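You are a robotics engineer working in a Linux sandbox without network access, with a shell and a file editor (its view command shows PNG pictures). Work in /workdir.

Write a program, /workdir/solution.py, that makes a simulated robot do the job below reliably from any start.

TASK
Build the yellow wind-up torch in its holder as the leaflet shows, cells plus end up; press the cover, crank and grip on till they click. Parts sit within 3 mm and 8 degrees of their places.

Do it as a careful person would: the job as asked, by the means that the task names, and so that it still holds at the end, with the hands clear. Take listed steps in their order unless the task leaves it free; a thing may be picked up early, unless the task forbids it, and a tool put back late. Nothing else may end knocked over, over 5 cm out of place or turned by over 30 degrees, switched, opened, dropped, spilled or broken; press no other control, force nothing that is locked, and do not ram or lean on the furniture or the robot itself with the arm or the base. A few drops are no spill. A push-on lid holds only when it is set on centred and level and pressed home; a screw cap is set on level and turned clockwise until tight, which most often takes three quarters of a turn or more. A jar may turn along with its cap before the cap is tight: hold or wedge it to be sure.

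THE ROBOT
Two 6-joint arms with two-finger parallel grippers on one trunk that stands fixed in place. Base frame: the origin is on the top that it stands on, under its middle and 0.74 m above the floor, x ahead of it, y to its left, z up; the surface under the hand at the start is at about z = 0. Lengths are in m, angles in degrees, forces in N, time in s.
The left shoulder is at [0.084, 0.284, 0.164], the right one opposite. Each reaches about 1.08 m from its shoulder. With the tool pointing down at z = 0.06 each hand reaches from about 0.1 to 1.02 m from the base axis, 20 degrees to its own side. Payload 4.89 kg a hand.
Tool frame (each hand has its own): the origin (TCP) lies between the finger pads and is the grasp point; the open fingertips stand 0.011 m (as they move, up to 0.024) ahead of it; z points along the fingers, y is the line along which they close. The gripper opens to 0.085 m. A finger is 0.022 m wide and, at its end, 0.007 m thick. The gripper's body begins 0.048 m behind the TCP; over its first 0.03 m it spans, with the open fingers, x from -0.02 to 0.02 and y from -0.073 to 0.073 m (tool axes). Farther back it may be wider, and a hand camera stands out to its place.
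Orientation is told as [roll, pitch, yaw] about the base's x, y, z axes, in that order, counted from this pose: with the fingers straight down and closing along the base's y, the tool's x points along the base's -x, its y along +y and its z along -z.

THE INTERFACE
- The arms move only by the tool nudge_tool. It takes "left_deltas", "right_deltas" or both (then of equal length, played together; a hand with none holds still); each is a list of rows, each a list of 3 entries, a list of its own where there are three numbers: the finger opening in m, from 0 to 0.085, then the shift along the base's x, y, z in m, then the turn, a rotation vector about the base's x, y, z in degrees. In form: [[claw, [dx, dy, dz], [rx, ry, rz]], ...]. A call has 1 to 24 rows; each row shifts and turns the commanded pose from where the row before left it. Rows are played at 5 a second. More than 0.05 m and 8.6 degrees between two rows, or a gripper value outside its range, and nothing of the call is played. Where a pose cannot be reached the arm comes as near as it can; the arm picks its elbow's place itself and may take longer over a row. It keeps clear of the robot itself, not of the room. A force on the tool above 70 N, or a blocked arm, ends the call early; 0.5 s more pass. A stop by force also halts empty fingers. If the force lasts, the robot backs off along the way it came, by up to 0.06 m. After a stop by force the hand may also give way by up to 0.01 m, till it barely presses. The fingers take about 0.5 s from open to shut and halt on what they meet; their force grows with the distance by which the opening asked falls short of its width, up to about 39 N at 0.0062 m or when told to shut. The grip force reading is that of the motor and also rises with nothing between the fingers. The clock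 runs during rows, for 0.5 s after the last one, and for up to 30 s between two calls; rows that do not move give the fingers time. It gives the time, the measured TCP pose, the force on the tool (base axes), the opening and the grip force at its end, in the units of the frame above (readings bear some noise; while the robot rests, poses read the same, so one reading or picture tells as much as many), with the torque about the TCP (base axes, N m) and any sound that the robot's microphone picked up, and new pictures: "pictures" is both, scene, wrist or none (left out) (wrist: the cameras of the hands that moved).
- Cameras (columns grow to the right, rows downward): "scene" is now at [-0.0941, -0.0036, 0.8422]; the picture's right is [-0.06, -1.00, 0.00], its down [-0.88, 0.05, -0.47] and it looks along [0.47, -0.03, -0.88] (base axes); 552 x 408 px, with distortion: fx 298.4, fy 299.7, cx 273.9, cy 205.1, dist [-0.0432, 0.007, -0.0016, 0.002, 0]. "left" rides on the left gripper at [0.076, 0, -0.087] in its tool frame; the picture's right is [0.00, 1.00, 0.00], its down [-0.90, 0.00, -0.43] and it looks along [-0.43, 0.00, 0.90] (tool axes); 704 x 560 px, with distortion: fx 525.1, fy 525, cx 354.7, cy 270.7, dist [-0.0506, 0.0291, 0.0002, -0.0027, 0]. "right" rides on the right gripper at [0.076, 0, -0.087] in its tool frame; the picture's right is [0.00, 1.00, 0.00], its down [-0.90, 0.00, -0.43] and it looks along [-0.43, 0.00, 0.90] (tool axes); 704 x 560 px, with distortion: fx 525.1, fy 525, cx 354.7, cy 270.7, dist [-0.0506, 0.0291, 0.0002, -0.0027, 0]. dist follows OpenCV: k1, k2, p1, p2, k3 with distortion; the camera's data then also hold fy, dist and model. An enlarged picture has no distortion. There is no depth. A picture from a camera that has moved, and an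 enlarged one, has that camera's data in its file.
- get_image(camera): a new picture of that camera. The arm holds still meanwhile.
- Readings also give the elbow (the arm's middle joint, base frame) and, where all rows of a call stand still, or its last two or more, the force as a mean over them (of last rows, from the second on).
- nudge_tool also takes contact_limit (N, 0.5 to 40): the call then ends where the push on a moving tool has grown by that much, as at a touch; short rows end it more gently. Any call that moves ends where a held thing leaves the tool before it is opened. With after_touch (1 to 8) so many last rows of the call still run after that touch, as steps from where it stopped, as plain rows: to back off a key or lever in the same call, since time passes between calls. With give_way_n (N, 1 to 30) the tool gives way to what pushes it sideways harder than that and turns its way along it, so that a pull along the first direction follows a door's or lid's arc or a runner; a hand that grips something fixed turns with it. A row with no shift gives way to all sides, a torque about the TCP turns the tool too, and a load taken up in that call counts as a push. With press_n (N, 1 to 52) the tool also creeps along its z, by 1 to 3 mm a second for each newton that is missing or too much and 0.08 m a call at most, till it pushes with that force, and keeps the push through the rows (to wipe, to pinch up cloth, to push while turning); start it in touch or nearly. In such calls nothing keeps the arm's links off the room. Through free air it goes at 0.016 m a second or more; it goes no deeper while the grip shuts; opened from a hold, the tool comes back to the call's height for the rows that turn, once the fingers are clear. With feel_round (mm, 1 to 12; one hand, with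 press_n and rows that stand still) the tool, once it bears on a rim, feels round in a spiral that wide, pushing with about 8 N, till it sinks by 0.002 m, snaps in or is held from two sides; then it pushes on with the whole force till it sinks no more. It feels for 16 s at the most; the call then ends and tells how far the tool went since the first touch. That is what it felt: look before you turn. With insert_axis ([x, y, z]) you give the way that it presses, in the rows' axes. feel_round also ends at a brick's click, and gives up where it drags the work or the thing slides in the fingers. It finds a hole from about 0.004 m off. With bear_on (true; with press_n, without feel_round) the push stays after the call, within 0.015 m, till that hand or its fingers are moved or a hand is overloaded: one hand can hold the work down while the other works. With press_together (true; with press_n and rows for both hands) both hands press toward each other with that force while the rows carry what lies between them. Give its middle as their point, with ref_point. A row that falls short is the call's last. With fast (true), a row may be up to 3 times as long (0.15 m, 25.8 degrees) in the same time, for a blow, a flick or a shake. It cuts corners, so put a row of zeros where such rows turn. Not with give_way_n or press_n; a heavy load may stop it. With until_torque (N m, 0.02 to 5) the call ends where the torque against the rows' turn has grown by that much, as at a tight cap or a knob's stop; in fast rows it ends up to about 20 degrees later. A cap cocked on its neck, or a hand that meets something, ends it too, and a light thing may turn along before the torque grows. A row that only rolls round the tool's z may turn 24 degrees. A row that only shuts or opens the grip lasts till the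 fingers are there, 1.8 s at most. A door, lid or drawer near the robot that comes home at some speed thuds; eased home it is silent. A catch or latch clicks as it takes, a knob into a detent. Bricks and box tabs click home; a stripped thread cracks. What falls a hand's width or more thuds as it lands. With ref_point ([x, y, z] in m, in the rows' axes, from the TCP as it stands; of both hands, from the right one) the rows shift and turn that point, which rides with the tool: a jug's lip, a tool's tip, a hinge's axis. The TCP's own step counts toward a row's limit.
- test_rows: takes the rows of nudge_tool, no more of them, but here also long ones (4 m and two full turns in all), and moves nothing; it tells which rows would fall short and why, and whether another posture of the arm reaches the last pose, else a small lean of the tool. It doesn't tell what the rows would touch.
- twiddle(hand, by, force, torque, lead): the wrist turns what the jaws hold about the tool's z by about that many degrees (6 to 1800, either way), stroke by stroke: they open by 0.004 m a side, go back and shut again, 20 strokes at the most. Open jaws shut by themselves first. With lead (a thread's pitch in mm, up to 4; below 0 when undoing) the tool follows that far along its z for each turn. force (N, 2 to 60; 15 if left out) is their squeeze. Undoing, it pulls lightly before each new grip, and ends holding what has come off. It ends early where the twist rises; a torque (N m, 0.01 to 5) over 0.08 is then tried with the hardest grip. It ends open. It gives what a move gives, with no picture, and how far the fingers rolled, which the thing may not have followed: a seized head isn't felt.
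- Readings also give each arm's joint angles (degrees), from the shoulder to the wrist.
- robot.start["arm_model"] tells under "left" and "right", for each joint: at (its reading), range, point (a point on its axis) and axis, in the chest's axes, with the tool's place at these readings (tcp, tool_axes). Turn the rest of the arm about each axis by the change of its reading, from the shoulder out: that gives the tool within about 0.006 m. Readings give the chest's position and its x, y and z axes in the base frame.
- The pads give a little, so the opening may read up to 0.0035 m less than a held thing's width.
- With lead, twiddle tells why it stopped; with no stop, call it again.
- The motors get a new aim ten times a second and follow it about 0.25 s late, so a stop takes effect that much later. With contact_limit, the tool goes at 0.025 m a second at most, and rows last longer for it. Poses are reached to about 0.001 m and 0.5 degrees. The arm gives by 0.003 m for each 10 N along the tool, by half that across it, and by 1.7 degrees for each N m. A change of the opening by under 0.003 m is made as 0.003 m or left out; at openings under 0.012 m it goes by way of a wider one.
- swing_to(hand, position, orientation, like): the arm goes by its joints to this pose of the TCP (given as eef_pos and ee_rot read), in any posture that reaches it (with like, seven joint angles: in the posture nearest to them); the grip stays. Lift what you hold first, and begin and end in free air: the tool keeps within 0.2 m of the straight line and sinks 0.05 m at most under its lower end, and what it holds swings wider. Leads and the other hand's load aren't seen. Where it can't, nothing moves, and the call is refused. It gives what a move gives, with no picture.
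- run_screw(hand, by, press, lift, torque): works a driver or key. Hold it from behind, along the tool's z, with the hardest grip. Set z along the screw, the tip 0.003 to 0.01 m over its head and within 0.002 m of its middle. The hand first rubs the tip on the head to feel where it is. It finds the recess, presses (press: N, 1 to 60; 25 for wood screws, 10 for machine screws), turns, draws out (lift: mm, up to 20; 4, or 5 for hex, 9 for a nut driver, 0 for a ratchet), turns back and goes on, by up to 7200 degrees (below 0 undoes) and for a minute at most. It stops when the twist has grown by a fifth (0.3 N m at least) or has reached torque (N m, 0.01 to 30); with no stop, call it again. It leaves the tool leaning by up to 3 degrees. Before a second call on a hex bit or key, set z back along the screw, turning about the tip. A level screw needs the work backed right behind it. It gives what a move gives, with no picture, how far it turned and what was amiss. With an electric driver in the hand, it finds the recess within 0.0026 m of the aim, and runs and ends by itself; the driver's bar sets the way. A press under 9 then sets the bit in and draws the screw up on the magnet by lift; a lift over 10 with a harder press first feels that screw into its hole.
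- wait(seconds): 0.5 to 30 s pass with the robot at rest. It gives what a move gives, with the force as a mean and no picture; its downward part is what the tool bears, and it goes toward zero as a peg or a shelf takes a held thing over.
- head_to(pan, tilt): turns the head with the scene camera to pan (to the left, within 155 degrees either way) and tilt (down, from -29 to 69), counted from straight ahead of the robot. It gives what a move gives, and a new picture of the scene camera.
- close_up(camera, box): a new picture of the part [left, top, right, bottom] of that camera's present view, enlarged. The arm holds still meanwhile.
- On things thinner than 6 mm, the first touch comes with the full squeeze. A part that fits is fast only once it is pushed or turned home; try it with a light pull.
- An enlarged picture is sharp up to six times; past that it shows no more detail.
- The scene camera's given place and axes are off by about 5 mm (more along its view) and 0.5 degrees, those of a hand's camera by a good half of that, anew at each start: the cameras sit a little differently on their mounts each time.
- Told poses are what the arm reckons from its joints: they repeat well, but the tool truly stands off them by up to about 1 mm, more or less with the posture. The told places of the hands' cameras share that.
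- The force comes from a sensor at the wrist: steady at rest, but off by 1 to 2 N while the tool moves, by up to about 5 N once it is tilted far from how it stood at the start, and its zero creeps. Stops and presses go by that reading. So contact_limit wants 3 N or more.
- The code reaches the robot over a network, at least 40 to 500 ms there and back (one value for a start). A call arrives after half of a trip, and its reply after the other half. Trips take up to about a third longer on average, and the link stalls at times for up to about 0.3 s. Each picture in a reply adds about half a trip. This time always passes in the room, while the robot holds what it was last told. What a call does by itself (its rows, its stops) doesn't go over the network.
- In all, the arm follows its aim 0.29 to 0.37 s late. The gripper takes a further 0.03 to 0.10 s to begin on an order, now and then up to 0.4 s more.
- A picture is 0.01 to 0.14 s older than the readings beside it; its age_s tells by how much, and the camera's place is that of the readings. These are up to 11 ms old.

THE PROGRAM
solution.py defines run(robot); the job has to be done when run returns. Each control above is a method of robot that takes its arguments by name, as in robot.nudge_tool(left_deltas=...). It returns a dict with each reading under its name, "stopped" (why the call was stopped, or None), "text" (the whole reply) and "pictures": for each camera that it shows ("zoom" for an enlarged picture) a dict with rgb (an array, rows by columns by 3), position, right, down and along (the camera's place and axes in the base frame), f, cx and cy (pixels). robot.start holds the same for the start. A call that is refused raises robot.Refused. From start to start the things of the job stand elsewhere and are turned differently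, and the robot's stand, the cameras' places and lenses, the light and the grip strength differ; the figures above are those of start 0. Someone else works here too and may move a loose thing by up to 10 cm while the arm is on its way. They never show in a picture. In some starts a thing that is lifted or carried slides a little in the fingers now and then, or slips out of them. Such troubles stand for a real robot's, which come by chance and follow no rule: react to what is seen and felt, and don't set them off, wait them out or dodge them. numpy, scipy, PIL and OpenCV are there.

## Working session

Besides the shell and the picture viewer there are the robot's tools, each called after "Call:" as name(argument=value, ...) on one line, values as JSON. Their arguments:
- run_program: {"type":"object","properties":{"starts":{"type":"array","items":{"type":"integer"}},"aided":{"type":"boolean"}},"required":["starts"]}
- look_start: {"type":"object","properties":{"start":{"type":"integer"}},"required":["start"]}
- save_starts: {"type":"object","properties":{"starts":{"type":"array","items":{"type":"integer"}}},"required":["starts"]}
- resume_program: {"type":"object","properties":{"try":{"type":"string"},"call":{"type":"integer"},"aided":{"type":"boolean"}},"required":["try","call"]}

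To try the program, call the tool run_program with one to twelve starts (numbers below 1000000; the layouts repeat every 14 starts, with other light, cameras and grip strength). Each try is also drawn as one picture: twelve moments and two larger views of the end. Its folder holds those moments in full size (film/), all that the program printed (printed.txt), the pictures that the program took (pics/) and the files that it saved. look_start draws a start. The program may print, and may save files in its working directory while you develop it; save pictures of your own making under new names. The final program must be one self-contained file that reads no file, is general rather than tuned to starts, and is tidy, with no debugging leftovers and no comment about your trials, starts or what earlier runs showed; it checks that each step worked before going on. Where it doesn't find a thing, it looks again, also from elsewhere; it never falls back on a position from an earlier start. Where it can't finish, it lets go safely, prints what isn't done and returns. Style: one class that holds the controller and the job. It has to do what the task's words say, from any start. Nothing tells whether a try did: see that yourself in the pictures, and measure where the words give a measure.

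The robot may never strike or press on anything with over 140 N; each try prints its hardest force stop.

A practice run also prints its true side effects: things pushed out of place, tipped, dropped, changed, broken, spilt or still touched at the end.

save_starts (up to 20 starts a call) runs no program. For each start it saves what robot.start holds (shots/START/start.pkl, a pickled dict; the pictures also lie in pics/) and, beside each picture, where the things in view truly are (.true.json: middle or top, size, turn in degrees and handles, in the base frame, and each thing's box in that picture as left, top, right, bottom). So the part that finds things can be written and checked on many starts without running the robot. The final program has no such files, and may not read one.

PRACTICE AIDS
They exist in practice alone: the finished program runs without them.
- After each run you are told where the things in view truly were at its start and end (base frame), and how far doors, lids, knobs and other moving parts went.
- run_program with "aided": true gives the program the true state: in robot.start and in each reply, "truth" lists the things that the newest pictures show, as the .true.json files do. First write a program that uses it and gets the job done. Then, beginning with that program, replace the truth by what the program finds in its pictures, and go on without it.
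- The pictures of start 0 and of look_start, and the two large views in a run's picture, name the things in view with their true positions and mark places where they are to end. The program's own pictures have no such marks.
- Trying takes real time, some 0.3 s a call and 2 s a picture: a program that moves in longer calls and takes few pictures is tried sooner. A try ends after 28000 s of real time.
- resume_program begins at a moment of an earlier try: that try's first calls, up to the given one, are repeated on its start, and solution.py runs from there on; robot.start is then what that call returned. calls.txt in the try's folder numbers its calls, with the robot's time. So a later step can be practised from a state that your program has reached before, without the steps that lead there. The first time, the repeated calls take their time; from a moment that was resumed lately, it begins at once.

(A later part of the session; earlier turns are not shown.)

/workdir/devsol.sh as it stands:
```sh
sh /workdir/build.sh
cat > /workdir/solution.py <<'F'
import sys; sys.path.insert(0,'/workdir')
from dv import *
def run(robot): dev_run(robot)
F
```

```bash
cd /workdir && cat src/70_seeing.py; cat dv.py
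```

```text
    # Seeing with the scene camera

    def scene_views(self):
        """The whole scene, and a sharp view straight down on the table, with the arms out of the way."""
        self.park()
        self.reading = self.robot.head_to(pan=0, tilt=69)
        lens = self.reading["pictures"]["scene"]
        camera = self.scene_error @ camera_of(lens)
        xs, ys = np.linspace(*TABLE_AREA, 4).T
        tiles = [list(itertools.product(xs[i:i + 2], ys[j:j + 2], [0])) for i in range(3) for j in range(3)]
        wide = enlarge(self.robot, "scene", lens, camera, [(-0.1, -2, 0), (1, 2, 0)])
        return wide, overhead([enlarge(self.robot, "scene", lens, camera, tile) for tile in tiles], *TABLE_AREA)

    def get_bearings(self):
        """Finds the holder and the leaflet, lines the cameras up on the holder, and finds the parts."""
        for _ in range(3):
            wide, view = self.scene_views()
            seen = find_holder(view)
            if seen is not None:
                wide.camera = moved(wide.camera, -seen[2, 3] * UP)
                self.poses["holder"] = moved(seen, -seen[2, 3] * UP)
                self.leaflet = find_leaflet(wide, self.poses["holder"])
            if self.leaflet is not None:
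                break
        else:
            raise RuntimeError("the holder or the leaflet is not in sight")
        self.say("holder", seen, "leaflet", self.leaflet)
        self.leaflet = inverse(self.poses["holder"]) @ self.leaflet
        self.use_arm("right", False)
        self.calibrate()
        self.scene_error = self.poses["holder"] @ inverse(seen)
        view.camera = self.scene_error @ view.camera
        self.take_stock(view)

    def take_stock(self, view):
        """Finds the loose things in an overhead view, first where they were seen before."""
        holder = self.poses["holder"]
        hide(view, ROBOT_SHAPE.triangles, 4 * MM)
        hide(view, apply(holder @ self.leaflet, LEAFLET.triangles), 8 * MM)
        hide(view, apply(holder, OFF_THE_TABLE.triangles), 0)
        for name in ["holder", *self.built]:
            hide(view, apply(self.poses[name], KINDS[name].rough.triangles), 2 * MM)
        loose = [name for name in LOOKING_ORDER if name not in self.built]
        earlier = {name: self.poses.pop(name) for name in loose if name in self.poses}
        self.poses.update(find_loose(view, loose, earlier))
        self.stock(view, loose)

    # Seeing with the hands' cameras

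    def look(self, points, ignore=()):
        """A close-up of some points by the working hand's camera; other known things may hide parts of it."""
        camera = self.pose() @ self.mounts[self.hand]
        view = enlarge(self.robot, self.hand, self.lenses[self.hand], camera, points)
        view.hidden = [apply(self.pose(), finger_triangles(self.width()))]
        for name in self.poses:
            pose = self.pose_of(name)
            if name not in ignore and np.linalg.norm(pose[:2, 3] - np.mean(points, axis=0)[:2]) < 0.16:
                view.hidden.append(apply(pose, KINDS[name].rough.triangles))
        return view

    def look_at(self, name, margin):
        return self.look(apply(self.pose_of(name), corners_of(KINDS[name], margin + 2 * MM)), [name])

    def pose_of(self, name):
        return self.pose() @ self.in_hand if name == self.held else self.poses[name]

    def calibrate(self):
        """Finds how the working hand's camera sits on its mount, from views of its fingers and of the holder."""
        hand, entry = self.hand, KINDS["holder"]
        self.opening[hand] = 0.04
        views = []
        for yaw, height in ((0, 0.12), (120, 0.07), (180, 0.13), (-120, 0.08), (-60, 0.13), (60, 0.1), (150, 0.1), (-150, 0.1)):
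            above = frame(self.poses["holder"][:3, 3] + (0, 0, height + 0.02 * bool(self.built)), yaw)
            if len(views) < 5 and self.travel(above @ frame((-0.025, 0, 0))):
                self.rest()
                views.append((self.pose(), self.look_at("holder", 0.02)))
        tool, pads = self.pose(), pads_shape(self.width())
        view = self.look(apply(tool, pads.triangles.reshape(-1, 3)))
        view.hidden = []
        found = search(coarsened(view, tool, 0.2), pads, [tool @ frame((0, 0, z * MM)) for z in range(-7, 8)], 7 * MM)[0]
        found = refine([view], pads, found, (2, 2, 2, 0.5, 0.5, 0.5), (6, 4, 3, 2))
        self.say("pads", support([view], pads, found), inverse(tool) @ found)
        found = inverse(view.camera) @ found
        mount, holder = moved(self.mounts[hand], -(self.mounts[hand] @ found)[:3, 3]), self.poses["holder"]
        for reach, turn in ((0.025, 2), (2 * MM, 0)):
            sightings = []
            for tool, view in views:
                view.camera = tool @ mount
                pose, score = match(view, entry, holder, reach, turn, (3, 3, 2, 0.7, 0.7, 2))
                self.note(view, "holder", pose, score) if not turn else 0
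                if score > 0.35:
                    sightings.append((tool, inverse(view.camera) @ pose))
            if len(sightings) < 3:
                raise RuntimeError(f"the {hand} hand's camera does not see the holder")
            mount, holder = fit_mount(self.mounts[hand], found, sightings)
        self.say("mount", inverse(self.mounts[hand]) @ mount, "holder", holder)
        self.mounts[hand] = mount
        self.calibrated.add(hand)
        self.shift_assembly(holder @ inverse(self.poses["holder"]))

    def shift_assembly(self, change):
        for member in ["holder", *self.built]:
            self.poses[member] = change @ self.poses[member]

    def sight_host(self, name):
        """Measures the place of what a part goes onto, by way of all that bears it."""
        host = KINDS[name].host
        shell = "cover" if "cover" in self.built else "case"
        members = list(dict.fromkeys(member for member in ("holder", shell, host) if member in ["holder", *self.built]))
        before, ring = self.poses[host], circle(max(0.05, KINDS[name].high[0] + 0.03), 8)
        view = self.look(apply(before @ KINDS[name].seat, np.column_stack([ring, np.zeros(8)])), members)
        whole = joined(*(placed(KINDS[member].rough, inverse(before) @ self.poses[member]) for member in members))
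        medium = coarsened(view, before, 0.22)
        pose = search(coarsened(view, before, 0.3), whole, turned(before, (0, -0.7, 0.7)), 4 * MM)[0]
        pose = refine([medium], whole, pose, LEVEL, (4, 3, 2))
        self.note(view, host, pose, support([medium], whole, pose), whole)
        if support([medium], whole, pose) < 0.35:
            return
        self.shift_assembly(pose @ inverse(before))
        view.hidden += [apply(self.poses[member], KINDS[member].rough.triangles) for member in members if member != host]
        medium.hidden, entry = view.hidden, KINDS[host]
        if host not in ("holder", "case"):
            pose = search(medium, entry.rough, turned(pose, turns_of(entry, 3, MM)), 2.5 * MM)[0]
        pose = refine([view], entry.rough, pose, (1, 1, 0.05, 0.02, 0.02, bool(entry.period)), (4, 3, 2))
        self.say("  host alone", inverse(self.poses[host]) @ pose, support([medium], entry.rough, pose))
        self.note(view, host, pose, support([medium], entry.rough, pose), entry.rough) if host not in ("holder", "case") else 0
        if support([medium], entry.rough, pose) > 0.4:
            self.poses[host] = pose

    def views_of(self, points, name):
        """Views of some points, where a part may lie, by a hand's camera from three places well apart."""
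        leans = np.array([(-12, 0), (0, 0), (25, 0), (45, 0), (0, 20), (0, -20)])
        poses = [frame(np.mean(points, axis=0), yaw) @ frame((0, 0, 0), 0, *lean) @ frame((0, 0, 0.11))
                 for yaw in range(0, 360, 20) for lean in leans]
        costs = {arm: self.arm_costs(name, *arm, [[pose] for pose in poses], 0.05) + np.tile((0, 0, 2, 3, 2, 2), 18) for arm in ARMS}
        arm = min(ARMS, key=lambda arm: np.sort(costs[arm].clip(0, 20))[:24].mean() + 2 * self.change_cost(*arm))
        costs, views = costs[arm], []
        if np.isinf(costs.min()):
            return views
        self.take_up(*arm)
        self.opening[self.hand] = 0.04
        eyes = np.array([(pose @ self.mounts[self.hand])[:3, 3] for pose in poses])
        for _ in range(8):
            apart = np.min([np.linalg.norm(eyes - view.camera[:3, 3], axis=1) for view in views] + [np.full(len(eyes), 0.16)], axis=0)
            turns = np.abs([self.state_at(pose)[5] - self.state()[5] for pose in poses])
            choice = np.argmin(costs - 60 * apart + turns / 150)
            if len(views) == 3 or np.isinf(costs[choice]):
                break
            costs[choice] = np.inf
            if self.travel(poses[choice]):
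                self.rest()
                views.append(self.look(points, [name]))
        return views

    def sight_hold(self, name):
        """Measures how a part that still stands on the table lies in the shut fingers; tells whether it does."""
        view = self.look_at(name, 7 * MM)
        pose, score = match(view, KINDS[name], self.poses[name], 5 * MM, 4)
        self.note(view, name, pose, score)
        if score > 0.35:
            self.held, self.held_width, self.in_hand = name, self.width(), inverse(self.pose()) @ pose
            self.sight_bias = inverse(pose) @ settle(view, KINDS[name], pose, FREE)[0]
            self.say("  in hand", self.in_hand, "bias", self.sight_bias)
        return score > 0.35

    def check_hold(self):
        """Looks at the part in the hand and follows it if it has slid; tells whether it was made out."""
        entry, expected = KINDS[self.held], self.pose_of(self.held) @ self.sight_bias
        view = self.look_at(self.held, 6 * MM)
        pose, score = settle(view, entry, expected, FREE)
        points = corners_of(entry) * (1 if entry.period else UP)
        slide = np.abs(project(view, apply(pose, points)) - project(view, apply(expected, points))).mean(axis=0).max()
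        slide *= pixel_size(view, pose[:3, 3])
        self.note(view, self.held, pose, score)
        self.say("  slide", float(slide * 1000), difference(expected, pose)[0] * 1000, difference(expected, pose)[1])
        if slide > 0.3 * MM and score > 0.35:
            self.in_hand = inverse(self.pose()) @ pose @ inverse(self.sight_bias)
        return score > 0.35

    def inspect(self, name):
        """Looks whether a part lies where it was put."""
        self.rest()
        view = self.look_at(name, 6 * MM)
        pose, score = match(view, KINDS[name], self.poses[name], 3 * MM, 3)
        offset = inverse(self.poses[name]) @ pose
        self.note(view, name, pose, score)
        self.say("  inspect", offset)
        return score > 0.38 and np.linalg.norm(offset[:2, 3]) < 2.2 * MM and (not KINDS[name].period or abs(yaw_of(offset)) < 4)
import sys; sys.path.insert(0,'/workdir')
import os,pickle,time,glob,json
from fitdev import *
NAMES={'blue gear':'blue gear','bottom case':'case','crank arm':'crank','crank grip':'grip','dynamo':'dynamo','flat lens':'lens','push button':'button','red gear':'red gear','short cell':'cell','switch board':'board','top cover':'cover','triple reflector':'reflector','white gear':'white gear'}
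def truth_poses(tr):
    P={}; n=0
    for t in tr:
        k=NAMES.get(t['name'])
        if not k: continue
        if k=='cell': n+=1; k=f'cell {n}'
        T=frame((*t['centre'][:2],t['foot_top_z'][0]),t['yaw'])
        P[k]=T@frame((-.014,0,0)) if k=='crank' else T
    if 'board' in P and 'lens' in P:
        d=P['lens'][:3,3]-P['board'][:3,3]; c=(P['lens'][:3,3]+P['board'][:3,3])/2
        P['rest']=frame((c[0],c[1],0),np.degrees(np.arctan2(d[1],d[0])))
    return P
def layout(k):
    d='runs/004_start0' if k==0 else 'runs/006_start13' if k==13 else f'runs/005_start{k}'
    P=truth_poses(json.load(open('/workdir/'+d+'/truth.json')))
    if 'cell 3' not in P: P['cell 3']=frame((.06,.065,0))
    P['holder']=frame((.135,.011,0),90) if k in(4,7) else frame((.165,-.01,0),-90)
    return P
def leaf(k):
    H=layout(k)['holder']
    if k in (4,7): return inverse(H)@frame((-.085,.03,0),180 if k==4 else 175.7)
    t=[t for t in json.load(open(f'/workdir/shots/{k}/pics/000_scene.true.json'))['things'] if t['name']=='leaflet'][0]
    return inverse(H)@frame((*t['centre'][:2],0),t['yaw']+90)@frame((-.0965,0,0))
def mmm(T): return '[%.1f %.1f %.1f y%.1f t%.1f]'%(*(T[:3,3]*1000),yaw_of(T),tilt_of(T))
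class X(TorchBuilder):
    n=0
    def __init__(s,robot,K=None):
        if len(robot.start['pictures'])<3:
            st=robot.start; robot.start=pickle.load(open(f'/workdir/shots/{K}/start.pkl','rb')); super().__init__(robot); robot.start=s.reading=st
        else: super().__init__(robot)
    def note(s,view,name,pose,score,shape=None):
        import inspect; tag=inspect.stack()[1].function
        s.n+=1; os.makedirs('v',exist_ok=True); f=f'v/{s.n:03d}_{tag}_{name.replace(" ","")}'
        Image.fromarray(draw(view,[(shape or KINDS[name].shape,pose)],size=480,count=900)).save(f+'.jpg',quality=88)
        pickle.dump(dict(png=cv2.imencode('.png',view.rgb)[1],camera=view.camera,focal=view.focal,centre=view.centre,hidden=[np.float32(h) for h in view.hidden],name=name,pose=pose,tool=s.pose() if s.hand else None,score=score),open(f+'.pkl','wb'))
        s.say(f'  {s.n} {tag} {name} score {score:.2f}',pose)
    def stock(s,view,loose):
        s.n+=1; os.makedirs('v',exist_ok=True); f=f'v/{s.n:03d}_stock'
        pickle.dump(dict(png=cv2.imencode('.png',view.rgb)[1],camera=view.camera,focal=view.focal,centre=view.centre,poses=dict(s.poses),built=list(s.built)),open(f+'.pkl','wb'))
        im=view.rgb.copy()
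        for n in loose:
            if n in s.poses: cv2.putText(im,n,tuple(int(x) for x in project(view,s.poses[n][:3,3])+(14,-14)),0,.5,(255,0,255),1)
        Image.fromarray(im).save(f+'.jpg',quality=88)
        s.say(f'  {s.n} stock MISSING',[n for n in loose if n not in s.poses],*[x for n in loose if n in s.poses for x in (n,s.poses[n])])
    def say(s,*a):
        t=' '.join(mmm(x) if isinstance(x,np.ndarray) and x.shape==(4,4) else str(np.round(x,2)) if isinstance(x,(np.ndarray,float)) else str(x) for x in a)
        open('log.txt','a').write(f'{s.reading["clock"]:.0f} {t}\n')
    def keep(s,tag):
        d={k:v for k,v in s.__dict__.items() if k not in('robot','reading','lenses')}; d['clock']=s.reading['clock']
        pickle.dump(d,open(f'state_{tag.replace(" ","")}.pkl','wb'))
    def load(s,f): s.__dict__.update(pickle.load(open(f,'rb')))
def which_layout(robot):
    P=truth_poses(robot.start['truth']) ; best=[]
    for k in range(14):
        L=layout(k); best.append(np.mean([np.linalg.norm(P[n][:2,3]-L[n][:2,3]) for n in P if n in L and not n.startswith('cell')] or [9]))
    return int(np.argmin(best))
class Timed:
    def __init__(s,r): s.__dict__.update(r=r,T={})
    def __setattr__(s,k,v): setattr(s.r,k,v)
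    def __getattr__(s,k):
        a=getattr(s.r,k)
        if k in('start','Refused'): return a
        def f(*p,**q):
            t=time.time()
            try: return a(*p,**q)
            finally: e=s.T.setdefault(k,[0,0]); e[0]+=1; e[1]+=time.time()-t
        return f
def dev_run(robot,job=None,K=None,cls=None):
    import traceback
    r=Timed(robot); b=(cls or X)(r,K); t=time.time()
    try: (job or X.run)(b)
    except Exception as e:
        b.keep('fail'); b.say(traceback.format_exc()); print('FAILED',repr(e),b.built[-1:])
    b.say('real time %.0f cpu %.0f'%(time.time()-t,time.process_time()),{k:(v[0],round(v[1])) for k,v in r.T.items()})
```

```bash
cd /workdir && cat src/80_job.py
```

```text
    # Choosing how to hold a part

    def boxes_beside(self, name):
        return [slab(pose @ frame((KINDS[other].low + KINDS[other].high) / 2), KINDS[other].high - KINDS[other].low, 0, 4 * MM)
                for other, pose in self.poses.items() if other != name]

    def low_obstacles(self):
        """The boxes round the things on the table, and a layer over it that holds those not yet seen."""
        return [slab(frame((0.15, 0, -0.017)), (2, 2, 0.1)), *self.boxes_beside(self.held)]

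    def load_spheres(self):
        if not self.held:
            return np.zeros((0, 5))
        low, high = KINDS[self.held].low, KINDS[self.held].high
        axes = [np.linspace(a + 0.003, b - 0.003, int((b - a) / 0.025) + 2) for a, b in zip(low, high)]
        points = apply(self.in_hand, list(itertools.product(*axes)))
        return np.hstack([points, np.tile((0.004, 0.05), (len(points), 1))])

    def clouds_beside(self, name):
        return np.vstack([apply(pose, KINDS[other].cloud) for other, pose in self.poses.items() if other != name])

    def finger_gaps(self, name, hands, narrowest, widest):
        """For poses of the hand, the least gap of the fingers from the table and the things beside the named one."""
        tips, points = np.array([apply(hand, fingertips(narrowest, widest)) for hand in hands]), self.clouds_beside(name)
        low, high = tips.min(axis=(0, 1)) - (0.06, 0.06, 0.01), tips.max(axis=(0, 1)) + 0.07
        points = points[((points > low) & (points < high)).all(axis=1)]
        return np.array([finger_distances(apply(inverse(hand), points[points[:, 2] > floor - 0.01]), narrowest, widest)
                         .min(initial=floor + MM) for hand, floor in zip(hands, tips[..., 2].min(axis=1))])

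    def arm_gaps(self, name, hand, states, opening):
        return self.clearance(hand, states, self.obstacles(hand), [TABLE, *self.boxes_beside(name)],
                              hand_spheres(opening), reaching=True)

    def arm_costs(self, name, hand, flipped, ways, opening):
        """For some ways of the hand to a part, how awkward they are for an arm in a posture."""
        states = np.array([[state_from_pose(hand, pose, flipped) for pose in way] for way in ways])
        gaps = self.arm_gaps(name, hand, states.reshape(-1, 6), opening).reshape(len(ways), -1).min(axis=1)
        costs = 4 * np.exp(-np.abs(gaps) / 0.008) + (states[:, 0, 5] / 150) ** 4
        for state in (state for other, state in self.shunned if other == hand):
            costs += 8 * np.exp(-np.linalg.norm((states[:, 0] - state) * STATE_WEIGHTS, axis=1) / 0.04)
        return np.where(gaps > 0, costs, np.inf)

    def shun(self, pose):
        """Makes plans avoid a pose of the working hand that did not work out."""
        self.shunned.append((self.hand, self.state_at(pose)))

    def costs(self, name, ways, narrowest, widest):
        """The same for each arm and posture, with the risk of touching other things added."""
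        gaps = np.min([self.finger_gaps(name, [way[k] for way in ways], narrowest, widest) for k in (0, 2)], axis=0)
        risks = np.where(gaps > 0.3 * MM, 12 * np.exp(-np.abs(gaps) / (1.2 * MM)), np.inf)
        return {arm: risks + self.arm_costs(name, *arm, ways, widest) if gaps.max() > 0 else risks for arm in ARMS}

    def change_cost(self, hand, flipped):
        return 1.5 * flipped + 2 * (hand != self.hand or flipped != self.flipped())

    def headroom(self, name, goal):
        """How far above a pose a part is carried, so as to clear all that is built."""
        top = max(extent(KINDS[other], self.poses[other])[1][2] for other in ["holder", *self.built])
        return max(top + 0.012, 0.042) - extent(KINDS[name], goal)[0][2]

    def way_down(self, name, goal, grasps):
        """For some grasps, the poses of the hand from a part's goal up to the height at which it is carried."""
        rises = np.linspace(0, self.headroom(name, goal), 3)
        return [[moved(goal @ grasp, rise * UP) for rise in rises] for grasp in grasps]

    @staticmethod
    def grasp_pose(hold, yaw, tilt):
        """The hand's pose in a part's frame; a leaning hand holds it near the pads' lower corner."""
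        corner = 0.007 * np.clip(tilt / 20, -1, 1)
        rise = (0.011 - abs(corner)) * abs(np.sin(np.radians(tilt)))
        return frame((hold.x, 0, hold.height + rise), yaw, tilt) @ frame((-corner, 0, tip_depth(hold.width)))

    def plans(self, name, start, goals, tilts, seating=True):
        """Ways to take a part at a pose and to set it at one of some goals, the best first."""
        entry, result = KINDS[name], []
        for hold, tilt in itertools.product(entry.holds, tilts):
            yaws = range(0, 360, 10) if hold.yaw is None else (hold.yaw, hold.yaw + 180)
            grasps = [self.grasp_pose(hold, yaw, tilt) for yaw in yaws]
            taking = self.costs(name, [way_up(start @ grasp) for grasp in grasps], hold.width, hold.width + TAKING_PLAY)
            if all(np.isinf(costs).all() for costs in taking.values()):
                continue
            for number, goal in enumerate(goals):
                leaving = self.costs(name, self.way_down(name, goal, grasps), hold.width, hold.width + LEAVING_PLAY)
                for arm, i in itertools.product(taking, range(len(grasps))):
                    j = i if entry.period else leaving[arm].argmin()
                    cost = taking[arm][i] + leaving[arm][j] + self.change_cost(*arm) + abs(tilt) / 10 + hold.cost
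                    if np.isfinite(cost):
                        result.append(SimpleNamespace(
                            cost=cost, arm=arm, width=hold.width, start=start, grasp=grasps[i], flat=False,
                            goal=goal, release=goal @ grasps[j], number=number, seating=seating))
        return sorted(result, key=lambda plan: plan.cost)

    def seats(self, name):
        entry = KINDS[name]
        return turned(self.poses[entry.host] @ entry.seat, (0, 180) if entry.period == 180 else (0,))

    def free_spots(self, name, attitude, step):
        """Poses on the table, turned in steps from an attitude, at which a part would have room; the best first."""
        entry, others, spots = KINDS[name], cKDTree(self.clouds_beside(name)[:, :2]), []
        fixed = [*MAST, *FEET, self.leaflet_slab(), slab(self.poses["holder"] @ frame((0, -0.42, 0)), (2, 0.4, 1)),
                 *bay_round(self.poses["holder"])]
        places = np.array(list(itertools.product(np.arange(0.13, 0.33, 0.02), np.arange(-0.28, 0.281, 0.02), [0])))
        for yaw in range(0, 360, step):
            pose = grounded(entry, frame(yaw=yaw) @ attitude)
            points = apply(pose, entry.cloud[::len(entry.cloud) // 150 + 1]) + places[:, None]
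            rooms = np.minimum(others.query(points[..., :2], distance_upper_bound=0.05)[0],
                               slab_distances(fixed, points).min(axis=2)).min(axis=1)
            spots += [(np.hypot(place[0] - 0.26, place[1]) / 8 - min(room, 0.04), moved(pose, place))
                      for place, room in zip(places, rooms) if room > 0.014]
        return [spot for _, spot in sorted(spots, key=lambda pair: pair[0])]

    def upright_plans(self, name):
        """Ways to take a standing part straight to its seat or, where that is awkward, first to a handier spot."""
        start, seats = self.poses[name], self.seats(name)
        options = self.plans(name, start, seats, (0,))
        if options and options[0].cost < 13:
            return options
        spots = self.free_spots(name, np.eye(4), 90 if KINDS[name].period else 360)[:8]
        onward = [(plan.cost, spot) for spot in spots for plan in self.plans(name, spot, seats, (0,))[:1]]
        onward = sorted(onward, key=lambda pair: pair[0])[:4]
        for tilts in ((0,), *TILTS):
            options += self.plans(name, start, seats, [tilt for tilt in tilts if tilt])
            for plan in self.plans(name, start, [spot for _, spot in onward], tilts, seating=False):
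                plan.cost += onward[plan.number][0] + 1
                options.append(plan)
            if any(plan.cost < 13 for plan in options):
                break
        return options

    def rescue_plans(self, name):
        """Ways to pinch a part however it lies, so as to put it down in the open and nearer to upright."""
        entry, start, options, result = KINDS[name], self.poses[name], [], []
        points = apply(start, entry.cloud)
        crowded = cKDTree(self.clouds_beside(name)).query(points)[0].min() < 0.015
        for hand, width, depth in pinches(entry, start):
            for tilt, risk, _ in settings(entry, inverse(hand) @ start, width)[:1]:
                options.append((6 + tilt / (9 if crowded else 3) + risk + 8 * MM / depth + tilt_of(hand) / 20, hand, width))
        for cost, hand, width in sorted(options, key=lambda option: option[0]):
            if any(plan.cost < cost for plan in result):
                break
            for flat in (False, True)[:1 + (tilt_of(hand) > 35)]:
                way, opening = way_up(hand, flat), width + TAKING_PLAY
                if min(finger_distances(apply(inverse(pose), points), opening, opening).min() for pose in way) > 2.5 * MM:
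                    result += [SimpleNamespace(cost=cost + extra + flat + self.change_cost(*arm), arm=arm, width=width, flat=flat,
                                               start=start, grasp=inverse(start) @ hand, goal=None, seating=False)
                               for arm, (extra,) in self.costs(name, [way], width, opening).items() if np.isfinite(extra)]
        return result

    def choose(self, name):
        options = self.upright_plans(name) if tilt_of(self.poses[name]) < UPRIGHT else []
        if not any(plan.cost < 18 for plan in options):
            options += self.rescue_plans(name)
        if not options:
            raise RuntimeError(f"no arm can get at the {name}")
        return min(options, key=lambda plan: plan.cost)

    # Handling a part

    def prepare(self, name, plan):
        """Makes sure that the hand can get to where it is to let go, and measures the seat while nothing hides it."""
        if plan.goal is None:
            return True
        above = moved(plan.release, self.headroom(name, plan.goal) * UP)
        self.opening[self.hand] = plan.width + LEAVING_PLAY
        if not self.travel(above, [plan.release]):
            self.shun(plan.release)
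            return False
        if plan.seating:
            self.rest()
            self.sight_host(name)
        return True

    def take(self, name, plan):
        """Grasps a part and lifts it; tells whether it is in the hand. A part that is gone is forgotten."""
        entry, opening = KINDS[name], plan.width + TAKING_PLAY
        self.opening[self.hand] = opening
        grasp, low, out, high = way_up(plan.start @ plan.grasp, plan.flat)
        if not self.travel(high, [out, low, grasp]):
            self.shun(grasp)
            return False
        self.rest()
        view = self.look_at(name, 0.012)
        pose, score = match_either_way(view, entry, plan.start, 0.01, 6)
        self.note(view, name, pose, score)
        if score < 0.42:
            self.shun(grasp)
            self.forget(name)
            return False
        self.poses[name] = pose if entry.period else pose @ frame(yaw=-yaw_of(inverse(plan.start) @ pose))
        grasp, low, out, high = way_up(self.poses[name] @ plan.grasp, plan.flat)
        if np.linalg.norm(difference(self.pose(), high)[1]) > 20:
            return False
        if not self.travel(high, [out, low, grasp]):
            self.shun(grasp)
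            return False
        if self.glide(low, 0.005, [out], contact_limit=6) and self.glide(grasp, 0.004, contact_limit=6):
            self.set_fingers(0)
            self.say("width", self.width() * 1000, self.force())
            if abs(self.width() - plan.width + MM) < 3 * MM and self.sight_hold(name):
                self.nudge(self.rows_along([self.pose(), low], 0.004) + self.rows_along([low, out, high], 0.012))
                if self.holding():
                    return True
            self.set_fingers(opening)
        self.say("take failed", inverse(grasp) @ self.pose(), self.force())
        back = [pose for pose in (low, out, high) if difference(self.pose(), pose)[0] @ (high - grasp)[:3, 3] > 0]
        self.nudge(self.rows_along([self.pose(), *back], 0.01))
        self.shun(grasp)
        self.forget(name)
        return False

    def forget(self, name):
        if name in self.poses:
            self.last_seen[name] = self.pose_of(name)
            del self.poses[name]

    def holding(self):
        """Tells whether a part is still between the fingers; one that has slipped out is forgotten."""
        if self.held and self.width() < self.held_width - 2.5 * MM:
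            self.say("LOST", self.held, self.width() * 1000, self.pose_of(self.held))
            self.forget(self.held)
            self.held = None
        return bool(self.held)

    def place(self, name, plan):
        """Sets the held part at the plan's goal and lets go, but only once it is in its guides; gives how far
        above the goal it then was, or None if it did not get there."""
        entry, height = KINDS[name], self.headroom(name, plan.goal)
        guide = entry.entry * plan.seating
        if not self.travel(moved(plan.release, height * UP), [plan.release]):
            return None
        for offset in (0, 0, MM, -MM) if plan.seating else (0,):
            self.rest()
            if not (self.holding() and self.check_hold()):
                return None
            goal = self.seats(name)[plan.number] if plan.seating else plan.goal
            aimed = moved(goal, offset * unit(self.pose()[:3, 0] * (1, 1, 0)))
            if not entry.period:
                aimed = aimed @ frame(yaw=yaw_of(inverse(goal) @ self.pose_of(name)))
            hand = aimed @ inverse(self.in_hand)
            above, near = moved(hand, height * UP), moved(hand, (guide + 3 * MM) * UP)
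            if not self.has_room(name, hand, above):
                return None
            if self.glide(above) and self.glide(near, 0.005, contact_limit=6):
                if not entry.large:
                    self.aim(near, self.in_hand[:3, 3])
                self.say("  near", (inverse(goal) @ self.pose_of(name)))
                self.lower(guide + (3 if name == "button" else 5) * MM, 5)
                self.say("  low", (inverse(goal) @ self.pose_of(name)), self.force())
                self.ease()
                if self.holding() and self.check_hold():
                    x, y, gap = self.pose_of(name)[:3, 3] - aimed[:3, 3]
                    self.say("  offset", inverse(goal) @ self.pose_of(name), self.force())
                    if gap < max(2 * MM, guide - 3 * MM) and np.hypot(x, y) < 2 * MM:
                        self.let_go(plan, goal)
                        return gap
            self.rise(above[2, 3] - self.pose()[2, 3], 0.01)
        return None

    def has_room(self, name, hand, above):
        """Tells whether the hand, with the part as it now lies in it, fits at a pose and above it."""
        opening = self.held_width + LEAVING_PLAY
        gaps = self.arm_gaps(name, self.hand, [self.state_at(hand), self.state_at(above)], opening)
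        self.say("  room", gaps * 1000, self.finger_gaps(name, [hand], self.held_width, opening) * 1000)
        return gaps.min() > -0.006 and self.finger_gaps(name, [hand], self.held_width, opening)[0] > -MM

    def ease(self):
        """Takes back a push on what is under the hand, so that it does not sink when it lets go."""
        if self.force()[2] > 3:
            self.nudge([(round(self.force()[2] / STIFFNESS / MM - 0.3) * MM * UP, np.zeros(3)), STILL])

    def let_go(self, plan, goal):
        name, self.held = self.held, None
        self.poses[name] = goal
        self.set_fingers(plan.width + LEAVING_PLAY)
        low, high = extent(KINDS[name], goal)
        self.rise(max(self.headroom(name, goal), high[2] - low[2] + 0.012), 0.01)

    def put_down(self):
        """Sets the held part on the table as near to upright as may be, where there is room for it and the hand."""
        name, width, grasp = self.held, self.held_width + MM, inverse(self.in_hand)
        best = {round(row[0] / 30): row for row in settings(KINDS[name], self.in_hand, width)[::-1]}
        goals, costs = [], []
        for tilt, risk, pitch in best.values():
            attitude = frame(pitch=pitch) @ self.in_hand
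            spots = self.free_spots(name, attitude if tilt_of(attitude) > 3 else frame(yaw=yaw_of(attitude)), 30)[:400]
            goals += spots
            costs += [tilt / 3 + risk + rank / 120 for rank in range(len(spots))]
        ways = [self.way_down(name, goal, [grasp])[0] for goal in goals]
        for _ in range(5 * bool(goals)):
            totals = costs + self.arm_costs(name, self.hand, self.flipped(), ways, width + LEAVING_PLAY)
            plan = SimpleNamespace(width=width, goal=goals[totals.argmin()], release=ways[totals.argmin()][0], seating=False)
            self.say("put down", name, plan.goal, plan.release, totals.min())
            if self.place(name, plan) is not None or not self.holding():
                break
            self.shun(plan.release)
        if self.held:
            self.lower(extent(KINDS[name], self.pose_of(name))[0][2] + 0.01, 5, 0.003)
            self.ease()
            self.let_go(SimpleNamespace(width=width), self.pose_of(name))
        if name in self.poses and tilt_of(self.poses[name]) > 0.01:
            self.forget(name)

    def press(self, name):
        """Pushes a part home with the shut fingertips; tells whether it clicked or came down to its seat."""
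        entry, snaps = KINDS[name], self.snaps
        spot = apply(self.poses[name], entry.press) + tip_depth(0) * UP
        ways = [[frame(spot + rise * UP, yaw) for rise in (0, 0.012, 0.03)] for yaw in range(0, 360, 15)]
        for _ in range(5):
            cost, arm, number = min((cost + 3 * self.change_cost(*arm), arm, number)
                                    for arm, costs in self.costs(name, ways, 0, 0).items()
                                    for number, cost in enumerate(costs))
            if np.isinf(cost):
                return False
            self.take_up(*arm)
            home, near, high = ways[number]
            self.opening[self.hand] = 0
            if self.travel(high, [home]) and self.glide(near, 0.005, contact_limit=6):
                break
            self.shun(home)
        else:
            return False
        self.lower(0.014, 6)
        for _ in range(16):
            gap, force = self.pose()[2, 3] - home[2, 3], self.force()[2]
            self.say("  press", gap * 1000, self.force(), self.snaps)
            done = self.snaps > snaps if entry.clicks else gap < 0.7 * MM
            if done or force > 56 or gap < -2.5 * MM - force * 0.05 * MM:
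                break
            self.nudge([(on_grid(self.force() * (1, 1, 0) / STIFFNESS / 2, SHIFT_GRID) - 2 * MM * UP, np.zeros(3))])
        self.rise(0.03 + force / STIFFNESS, 0.01)
        self.set_fingers(0.04)
        return done or (force > 56 and gap < 0.7 * MM)

    def take_up(self, hand, flipped):
        self.use_arm(hand, flipped)
        if hand not in self.calibrated:
            self.calibrate()

    # The job

    def find(self, name):
        self.take_stock(self.scene_views()[1])
        if name not in self.poses:
            raise RuntimeError(f"the {name} is nowhere to be seen")

    def secure(self, name, loose):
        """Presses a part that has been set in its guides if it is still loose; tells whether it then sits right."""
        self.built.append(name)
        pressed = not loose or KINDS[name].press is None or self.press(name)
        self.say("pressed", pressed) if loose else 0
        if pressed and self.inspect(name):
            return True
        self.say("NOT SECURE", name)
        self.built.remove(name)
        self.forget(name)
        return False

    def fit(self, name):
        """Carries out one step of the leaflet."""
        self.shunned = []
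        for _ in range(16):
            if name not in self.poses:
                self.find(name)
            plan = self.choose(name)
            self.say("==", name, plan.arm, "cost", float(plan.cost), "seating", plan.seating, plan.grasp, plan.goal)
            self.take_up(*plan.arm)
            snaps = self.snaps
            if not (self.prepare(name, plan) and self.take(name, plan)):
                continue
            gap = None if plan.goal is None else self.place(name, plan)
            if gap is None and self.holding():
                self.put_down()
            elif gap is not None and plan.seating:
                if self.secure(name, self.snaps == snaps if KINDS[name].clicks else gap > MM):
                    return
        raise RuntimeError(f"the {name} could not be fitted")

    def build(self):
        self.park_both()
        self.get_bearings()
        for name in STEPS:
            self.keep(name)
            self.fit(name)

    def withdraw(self):
        """Sets down what is still held and takes the hands away."""
        if self.hand and self.holding():
            self.put_down()
        self.park()

    def run(self):
        for stage in (self.build, self.withdraw):
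            try:
                stage()
            except (RuntimeError, self.robot.Refused) as trouble:
                self.keep("fail")
                print(f"Stopped: {trouble}.")
        missing = [name for name in STEPS if name not in self.built]
        print(f"Not fitted: {', '.join(missing)}." if missing else "The torch is built.")


def run(robot):
    TorchBuilder(robot).run()
```

```bash
cd /workdir && sh devsol.sh && cat tmp/t5.py && cat fitdev.py && cat tmp/s3.py && cat rs.py lg.sh mv.py; ls runs | tail -30
```

```text
import sys; sys.path.insert(0,'/workdir')
from dv import *
def d(p): return f"{p.arm[0][0]}{'B' if p.arm[1] else ''}{p.cost:.0f}"+(f"t{tilt_of(p.grasp):.0f}" if tilt_of(p.grasp)>1 else '')+f"w{p.width*1000:.0f}"+('' if p.seating else '>'+mmm(p.goal))
for k in map(int,sys.argv[1:]):
    b=X(SimpleNamespace(start=pickle.load(open(f'shots/{k}/start.pkl','rb')))); b.poses=layout(k); b.leaflet=leaf(k); b.reading=dict(b.reading)
    out=[]; t0=time.time()
    for name in STEPS:
        o=name[:3]+name[-1]+':'
        for i in range(3):
            try: p=b.choose(name)
            except RuntimeError: o+='NONE'; break
            b.hand=p.arm[0]; b.reading[b.hand+'_joint angles']=[0,0,0,0,0,-90 if p.arm[1] else 90,0]; o+=d(p)
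            if p.seating: break
            b.poses[name]=p.goal
        out.append(o); b.poses[name]=b.seats(name)[0]; b.built.append(name)
    print(k,' '.join(out),round(time.time()-t0))
import re,sys,glob,pickle,time
exec(open('/workdir/main.py').read())
np.set_printoptions(precision=3,suppress=True,linewidth=200)
from PIL import Image
def view_of(d,x=None):
    A=np.array([d['right'],d['down'],d['along']],float); U,_,V=np.linalg.svd(A); A=U@V; p=np.array(d['position'],float)
    if x is not None: p=p+A.T@x[:3]; A=Rotation.from_rotvec(x[3:6]).as_matrix()@A
    T=np.eye(4); T[:3,:3]=A.T; T[:3,3]=p; rgb=d['rgb']
    if 'dist' in d and np.any(d['dist']):
        K=np.array([[d['f'],0,d['cx']],[0,d.get('fy',d['f']),d['cy']],[0,0,1.]]); K2=K.copy(); K2[1,1]=d['f']
        rgb=cv2.undistort(rgb,K,np.array(d['dist'],float),None,K2)
    return make_view(rgb,T,d['f'],(d['cx'],d['cy']))
def LV(pat):
    out=[]
    for f in sorted(glob.glob(pat)):
        xf=f.rsplit('/',1)[0]+'/x.npy'
        v=view_of(pickle.load(open(f,'rb')),np.load(xf) if glob.glob(xf) else None); v.name=f; out.append(v)
    return out
def draw(v,items,crop=True,size=480,flip=True,count=1500):
    im=v.rgb.copy(); allp=[]
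    k=2; im=cv2.resize(im,None,fx=k,fy=k,interpolation=cv2.INTER_CUBIC)
    for shape,pose in items:
        m=edge_marks(v,shape,pose,count)
        if not len(m.points): continue
        f=edge_offsets(v,m,pose,3); px=(project(v,f.points)+.5)*k-.5; allp.append(px)
        for p,o,c in zip(px,f.offsets,f.clarity):
            cv2.circle(im,(int(p[0]*16),int(p[1]*16)),16,(0,255,0) if abs(o)<1.2 and c>.3 else (255,0,255),-1,cv2.LINE_AA,4)
    if crop and allp:
        P=np.vstack(allp); c=(P.min(0)+P.max(0))/2; h=(P.max(0)-P.min(0)).max()/2*1.12+8
    else: c=np.array(im.shape[1::-1])/2; h=c.max()
    s=size/(2*h); im=cv2.GaussianBlur(im,(0,0),max(.01,.4/s)) if s<.8 else im
    im=cv2.warpAffine(im,np.array([[s,0,size/2-s*c[0]],[0,s,size/2-s*c[1]]]),(size,size),flags=cv2.INTER_LINEAR)
    return np.ascontiguousarray(im[::-1,::-1]) if flip else im
def sheet(ims,out='tmp/m.png',cols=4):
    ims=list(ims)
    while len(ims)%cols: ims.append(ims[0]*0)
    Image.fromarray(np.vstack([np.hstack(ims[i:i+cols]) for i in range(0,len(ims),cols)])).save(out)
NUM=re.compile(r'(?<![\w.])(\d+\.\d+)(?![\w.])')
def tune(src,groups,reaches=(8,8,6,6,4,4,3,3,3,2,2),pspread=(2,2,.3,.1,.1,3),sig=0.7,count=1500,jit=0.15):
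    """floats in src are tuned. groups: list of [views,pose]. each view gets a small own shift too"""
    names=NUM.findall(src); p0=np.array([float(n) for n in names]); p=p0.copy(); n=len(p)
    def text(p,fmt='%r'):
        it=iter(p); return NUM.sub(lambda m:(fmt%float(next(it))),src)
    def build(p): return eval(text(p,'(%r)'),globals())
    sc=np.array(pspread,float)*np.repeat([MM,np.pi/180],3); nv=sum(len(g[0]) for g in groups)
    N=n+6*len(groups)+2*nv; tot=np.zeros(N)
    for reach in reaches:
        S=build(p); D=[(build(p+np.eye(n)[i]*.01).edges[:,:2]-S.edges[:,:2])/.01 for i in range(n)]
        H=np.eye(N)*5; b=-5*tot; iv=0
        for gi,(vs,T) in enumerate(groups):
            for v in vs:
                m=edge_marks(v,S,T,count)
                if len(m.points):
                    f=edge_offsets(v,m,T,reach); J=np.zeros((len(m.points),N)); g=f.gain@T[:3,:3]
                    for i in range(n): d=D[i][m.index]; J[:,i]=((d[:,0]+m.share[:,None]*(d[:,1]-d[:,0]))*g).sum(1)*sig
                    J[:,n+6*gi:n+6*gi+6]=twist_gain(f,T)*sc
                    k=n+6*len(groups)+2*iv; J[:,k:k+2]=-(f.gain@v.camera[:3,:2])*jit*MM*0.2
                    H+=J.T@(J*f.weights[:,None]); b+=J.T@(f.offsets*f.weights)
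                iv+=1
        st=np.linalg.solve(H,b); tot+=st; p=p+st[:n]*sig; iv=0
        for gi,g in enumerate(groups):
            g[1]=twisted(g[1],st[n+6*gi:n+6*gi+6]*sc)
            for v in g[0]:
                k=n+6*len(groups)+2*iv; v.camera=twisted(v.camera,np.r_[st[k:k+2]*jit*MM*0.2,0,0,0,0]); iv+=1
    S=build(p); print(text(p,'%.2f'))
    for vs,T in groups: print('  at',T[:3,3]*1000,'yaw %.2f tilt %.2f'%(yaw_of(T),tilt_of(T)),'support',np.array([support([v],S,T) for v in vs]))
    return S
A='runs/007_start4/v/'; B='runs/008_start10/v/'
def start(src,vs,pos,yaws=(0,),reach=.006):
    S=eval(src,globals()); T,s=search(vs[0],S,[frame(pos,y) for y in yaws],reach)
    T=refine(vs[:1],S,T,(2,2,0,0,0,3)); T=refine(vs,S,T,(2,2,.3,0,0,3),(12,8,6,4))
    return [vs,T]
def start(src,vs,pos,yaws=(0,),reach=.004):
    S=eval(src,globals()); T,s=search(vs[0],S,[frame(pos,y) for y in yaws],reach)
    T,s=search(vs[0],S,[frame(T[:3,3],y) for y in yaws],.0015)
    T=refine(vs[:1],S,T,(2,2,0,0,0,3),(3,2)); T=refine(vs,S,T,(2,2,.3,0,0,3),(8,6,4))
    return [vs,T]
ims=[]
def job(src,specs,show=2,jit=.3,**kw):
    g=[start(src,sum([LV(q) for q in p.split()],[]),pos,yaws) for p,pos,yaws in specs]
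    S=tune(src,g,jit=jit,**kw)
    l=[(v,T) for vs,T in g for v in vs]
    for v,T in l[:show]: ims.append(draw(v,[(S,T)],size=480,count=900))
def spin(shape,a): return placed(shape,frame(yaw=a))
def LN(pat):
    out=[]
    for f in sorted(glob.glob(pat+'.pkl')):
        d=pickle.load(open(f,'rb')); v=make_view(d['rgb'] if 'rgb' in d else cv2.imdecode(d['png'],1),d['camera'],d['focal'],d['centre']); v.hidden=d['hidden']; v.d=d; v.name=f; out.append(v)
    return out
import sys; sys.path.insert(0,'/workdir')
from dv import *
def PV(f):
    d=pickle.load(open(f,'rb')); v=make_view(cv2.imdecode(d['png'],1),d['camera'],d['focal'],d['centre']); v.hidden=list(d.get('hidden',[])); return v,d
if __name__=='__main__':
  runs=sorted(glob.glob('runs/0[12]*_start*/v/*_stock.pkl')); seen=set(); part=int(sys.argv[1])
  for f in runs:
    r=f.split('/')[1]
    if r in seen: continue
    seen.add(r)
    if len(seen)%2!=part: continue
    k=int(r.split('start')[1])%14; v,d=PV(f)
    if d['built']: continue
    t=time.time(); v.free=np.ones(v.rgb.shape[:2],bool); v.tints=tints_of(v); H=d['poses']['holder']; L=layout(k)
    hide(v,ROBOT_SHAPE.triangles,.004); hide(v,apply(H@leaf(k),LEAFLET.triangles),.004); hide(v,apply(H,OFF_THE_TABLE.triangles),0); hide(v,apply(H,KINDS['holder'].rough.triangles),.002)
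    P=find_loose(v,LOOKING_ORDER,{}); o=[n+' MISSING' for n in LOOKING_ORDER if n not in P]
    for n,p in P.items():
        E=KINDS[n]; T=min([L[m] for m in L if m[:4]==n[:4]],key=lambda T:np.linalg.norm(T[:2,3]-p[:2,3])); e=np.linalg.norm(T[:2,3]-p[:2,3])*1000; dy=wrapped(yaw_of(p)-yaw_of(T),E.period) if E.period else 0
        if e>6 or abs(dy)>4: o.append(f'{n} {e:.0f}mm {dy:.0f}deg')
    print(r,k,'%.0fs'%(time.time()-t),o,flush=True)
import sys,pickle
sys.path.insert(0,'/workdir')
from dv import *
# rs.py run state -> call number
d=pickle.load(open(f'/workdir/runs/{sys.argv[1]}/state_{sys.argv[2]}.pkl','rb'))
L=[l.split() for l in open(f'/workdir/runs/{sys.argv[1]}/calls.txt') if l[0].isdigit() or l.strip()[0].isdigit()]
c=d['clock']; print(c,d['hand'],d['calibrated'],[(l[0],l[1],l[3]) for l in L if abs(float(l[1])-c)<2.5])
for n,p in d['poses'].items():
    if n not in d['built']: print(n,mmm(p))
#!/bin/sh
# usage: lg.sh rundir [pattern]
cut -c1-${W:-220} runs/$1/log.txt | grep -E "${2:-.}"
import sys,glob,cv2,numpy as np,pickle
from PIL import Image
# mv.py run:n,n,n ... [raw]
ims=[]; S=400
for a in sys.argv[1:]:
    r,ns=a.split(':')
    for n in ns.split(','):
        raw=n.endswith('r'); n=int(n.rstrip('r')); f=glob.glob(f'/workdir/runs/{r}/v/{n:03d}_*.jpg')[0]
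        if raw:
            im=cv2.imdecode(pickle.load(open(f[:-4]+'.pkl','rb'))['png'],1)[::-1,::-1]; h,w=im.shape[:2]; k=S/max(h,w); im=cv2.resize(im,(int(w*k),int(h*k)),interpolation=cv2.INTER_AREA); im=np.pad(im,((0,S-im.shape[0]),(0,S-im.shape[1]),(0,0)))
        else: im=cv2.resize(np.array(Image.open(f)),(S,S),interpolation=cv2.INTER_AREA)
        im=np.ascontiguousarray(im); cv2.putText(im,f.split('/')[-1][:-4],(3,14),0,.5,(255,255,0),1); ims.append(im)
c=min(4,len(ims))
while len(ims)%c: ims.append(ims[0]*0)
Image.fromarray(np.vstack([np.hstack(ims[i:i+c]) for i in range(0,len(ims),c)])).save('/workdir/tmp/m.png')
013_start9
014_start9
015_start4
015_start9
016_start4
016_start9
017_start14
017_start15
017_start16
017_start18
017_start21
017_start27
018_start14
019_start14
020_start14
020_start18
020_start21
020_start31
020_start33
020_start34
020_start35
020_start36
020_start38
020_start39
020_start40
021_start14
022_start14
023_start14
024_start14
025_start14
```

```bash
cd /workdir && sed -i "s/('' if p.seating else '>'+mmm(p.goal))/('' if p.seating else '>'+(mmm(p.goal) if p.goal is not None else 'RESCUE'))/; s/if p.seating: break/if p.seating or p.goal is None: break/" tmp/t5.py && export OMP_NUM_THREADS=1 && (timeout 550 python tmp/t5.py 0 4 2 > tmp/o1.txt 2>&1 & timeout 550 python tmp/t5.py 11 7 5 > tmp/o2.txt 2>&1; wait; cat tmp/o1.txt tmp/o2.txt)
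```

```text
0 case:r6w56 cel1:r6w14 cel2:r5w14 cel3:r8w14 dyno:r1w8 whir:r5w10 blur:r3w10 redr:r1w12 boad:rB11w8 butn:rB2w10 lens:rB3w38 refr:rB5w36 covr:rB2w56 crak:r23t64w44>RESCUE grip:l3w14 15
4 case:rB13w56>RESCUE cel1:rB8t20w14 cel2:rB9w14 cel3:rB12w14 dyno:rB3w8 whir:rB8w10 blur:rB4w10 redr:rB4w12 boad:l10w8 butn:l2w10 lens:lB6w38 refr:lB6w36 covr:lB13w56 crak:lB5w16 grip:lB4w14 25
2 case:r4w56 cel1:r5w14 cel2:r5w14 cel3:r8w14 dyno:r1w8 whir:r5w10 blur:l3w10 redr:r3w12 boad:rB10w8 butn:rB2w10 lens:rB3w38 refr:l6w36 covr:l0w56 crak:l8t10w5 grip:l1w14 10
11 case:r4w56 cel1:r5w14 cel2:r5w14 cel3:r8w14 dyno:r1w8 whir:r5w10 blur:l3w10 redr:r2w12 boad:rB11w8 butn:rB2w10 lens:rB3w38 refr:rB5w36 covr:rB11w56 crak:l19t14w44>RESCUE grip:l3w14 14
7 case:rB13w56>RESCUE cel1:rB8t30w14 cel2:r8t20w14 cel3:r11w14 dyno:r2w8 whir:rB10w10 blur:rB4w10 redr:rB4w12 boad:l10w8 butn:lB5w10 lens:lB4w38 refr:lB6w36 covr:lB11w56 crak:lB7w16 grip:lB4w14 35
5 case:r4w56 cel1:r5w14 cel2:r5w14 cel3:r9w14 dyno:l5t10w8 whir:l5w10 blur:r3w10 redr:r0w12 boad:rB13t20w33 butn:rB2w10 lens:rB5w38 refr:rB5w36 covr:rB3w56 crak:rB3w16 grip:l4w14 12
```

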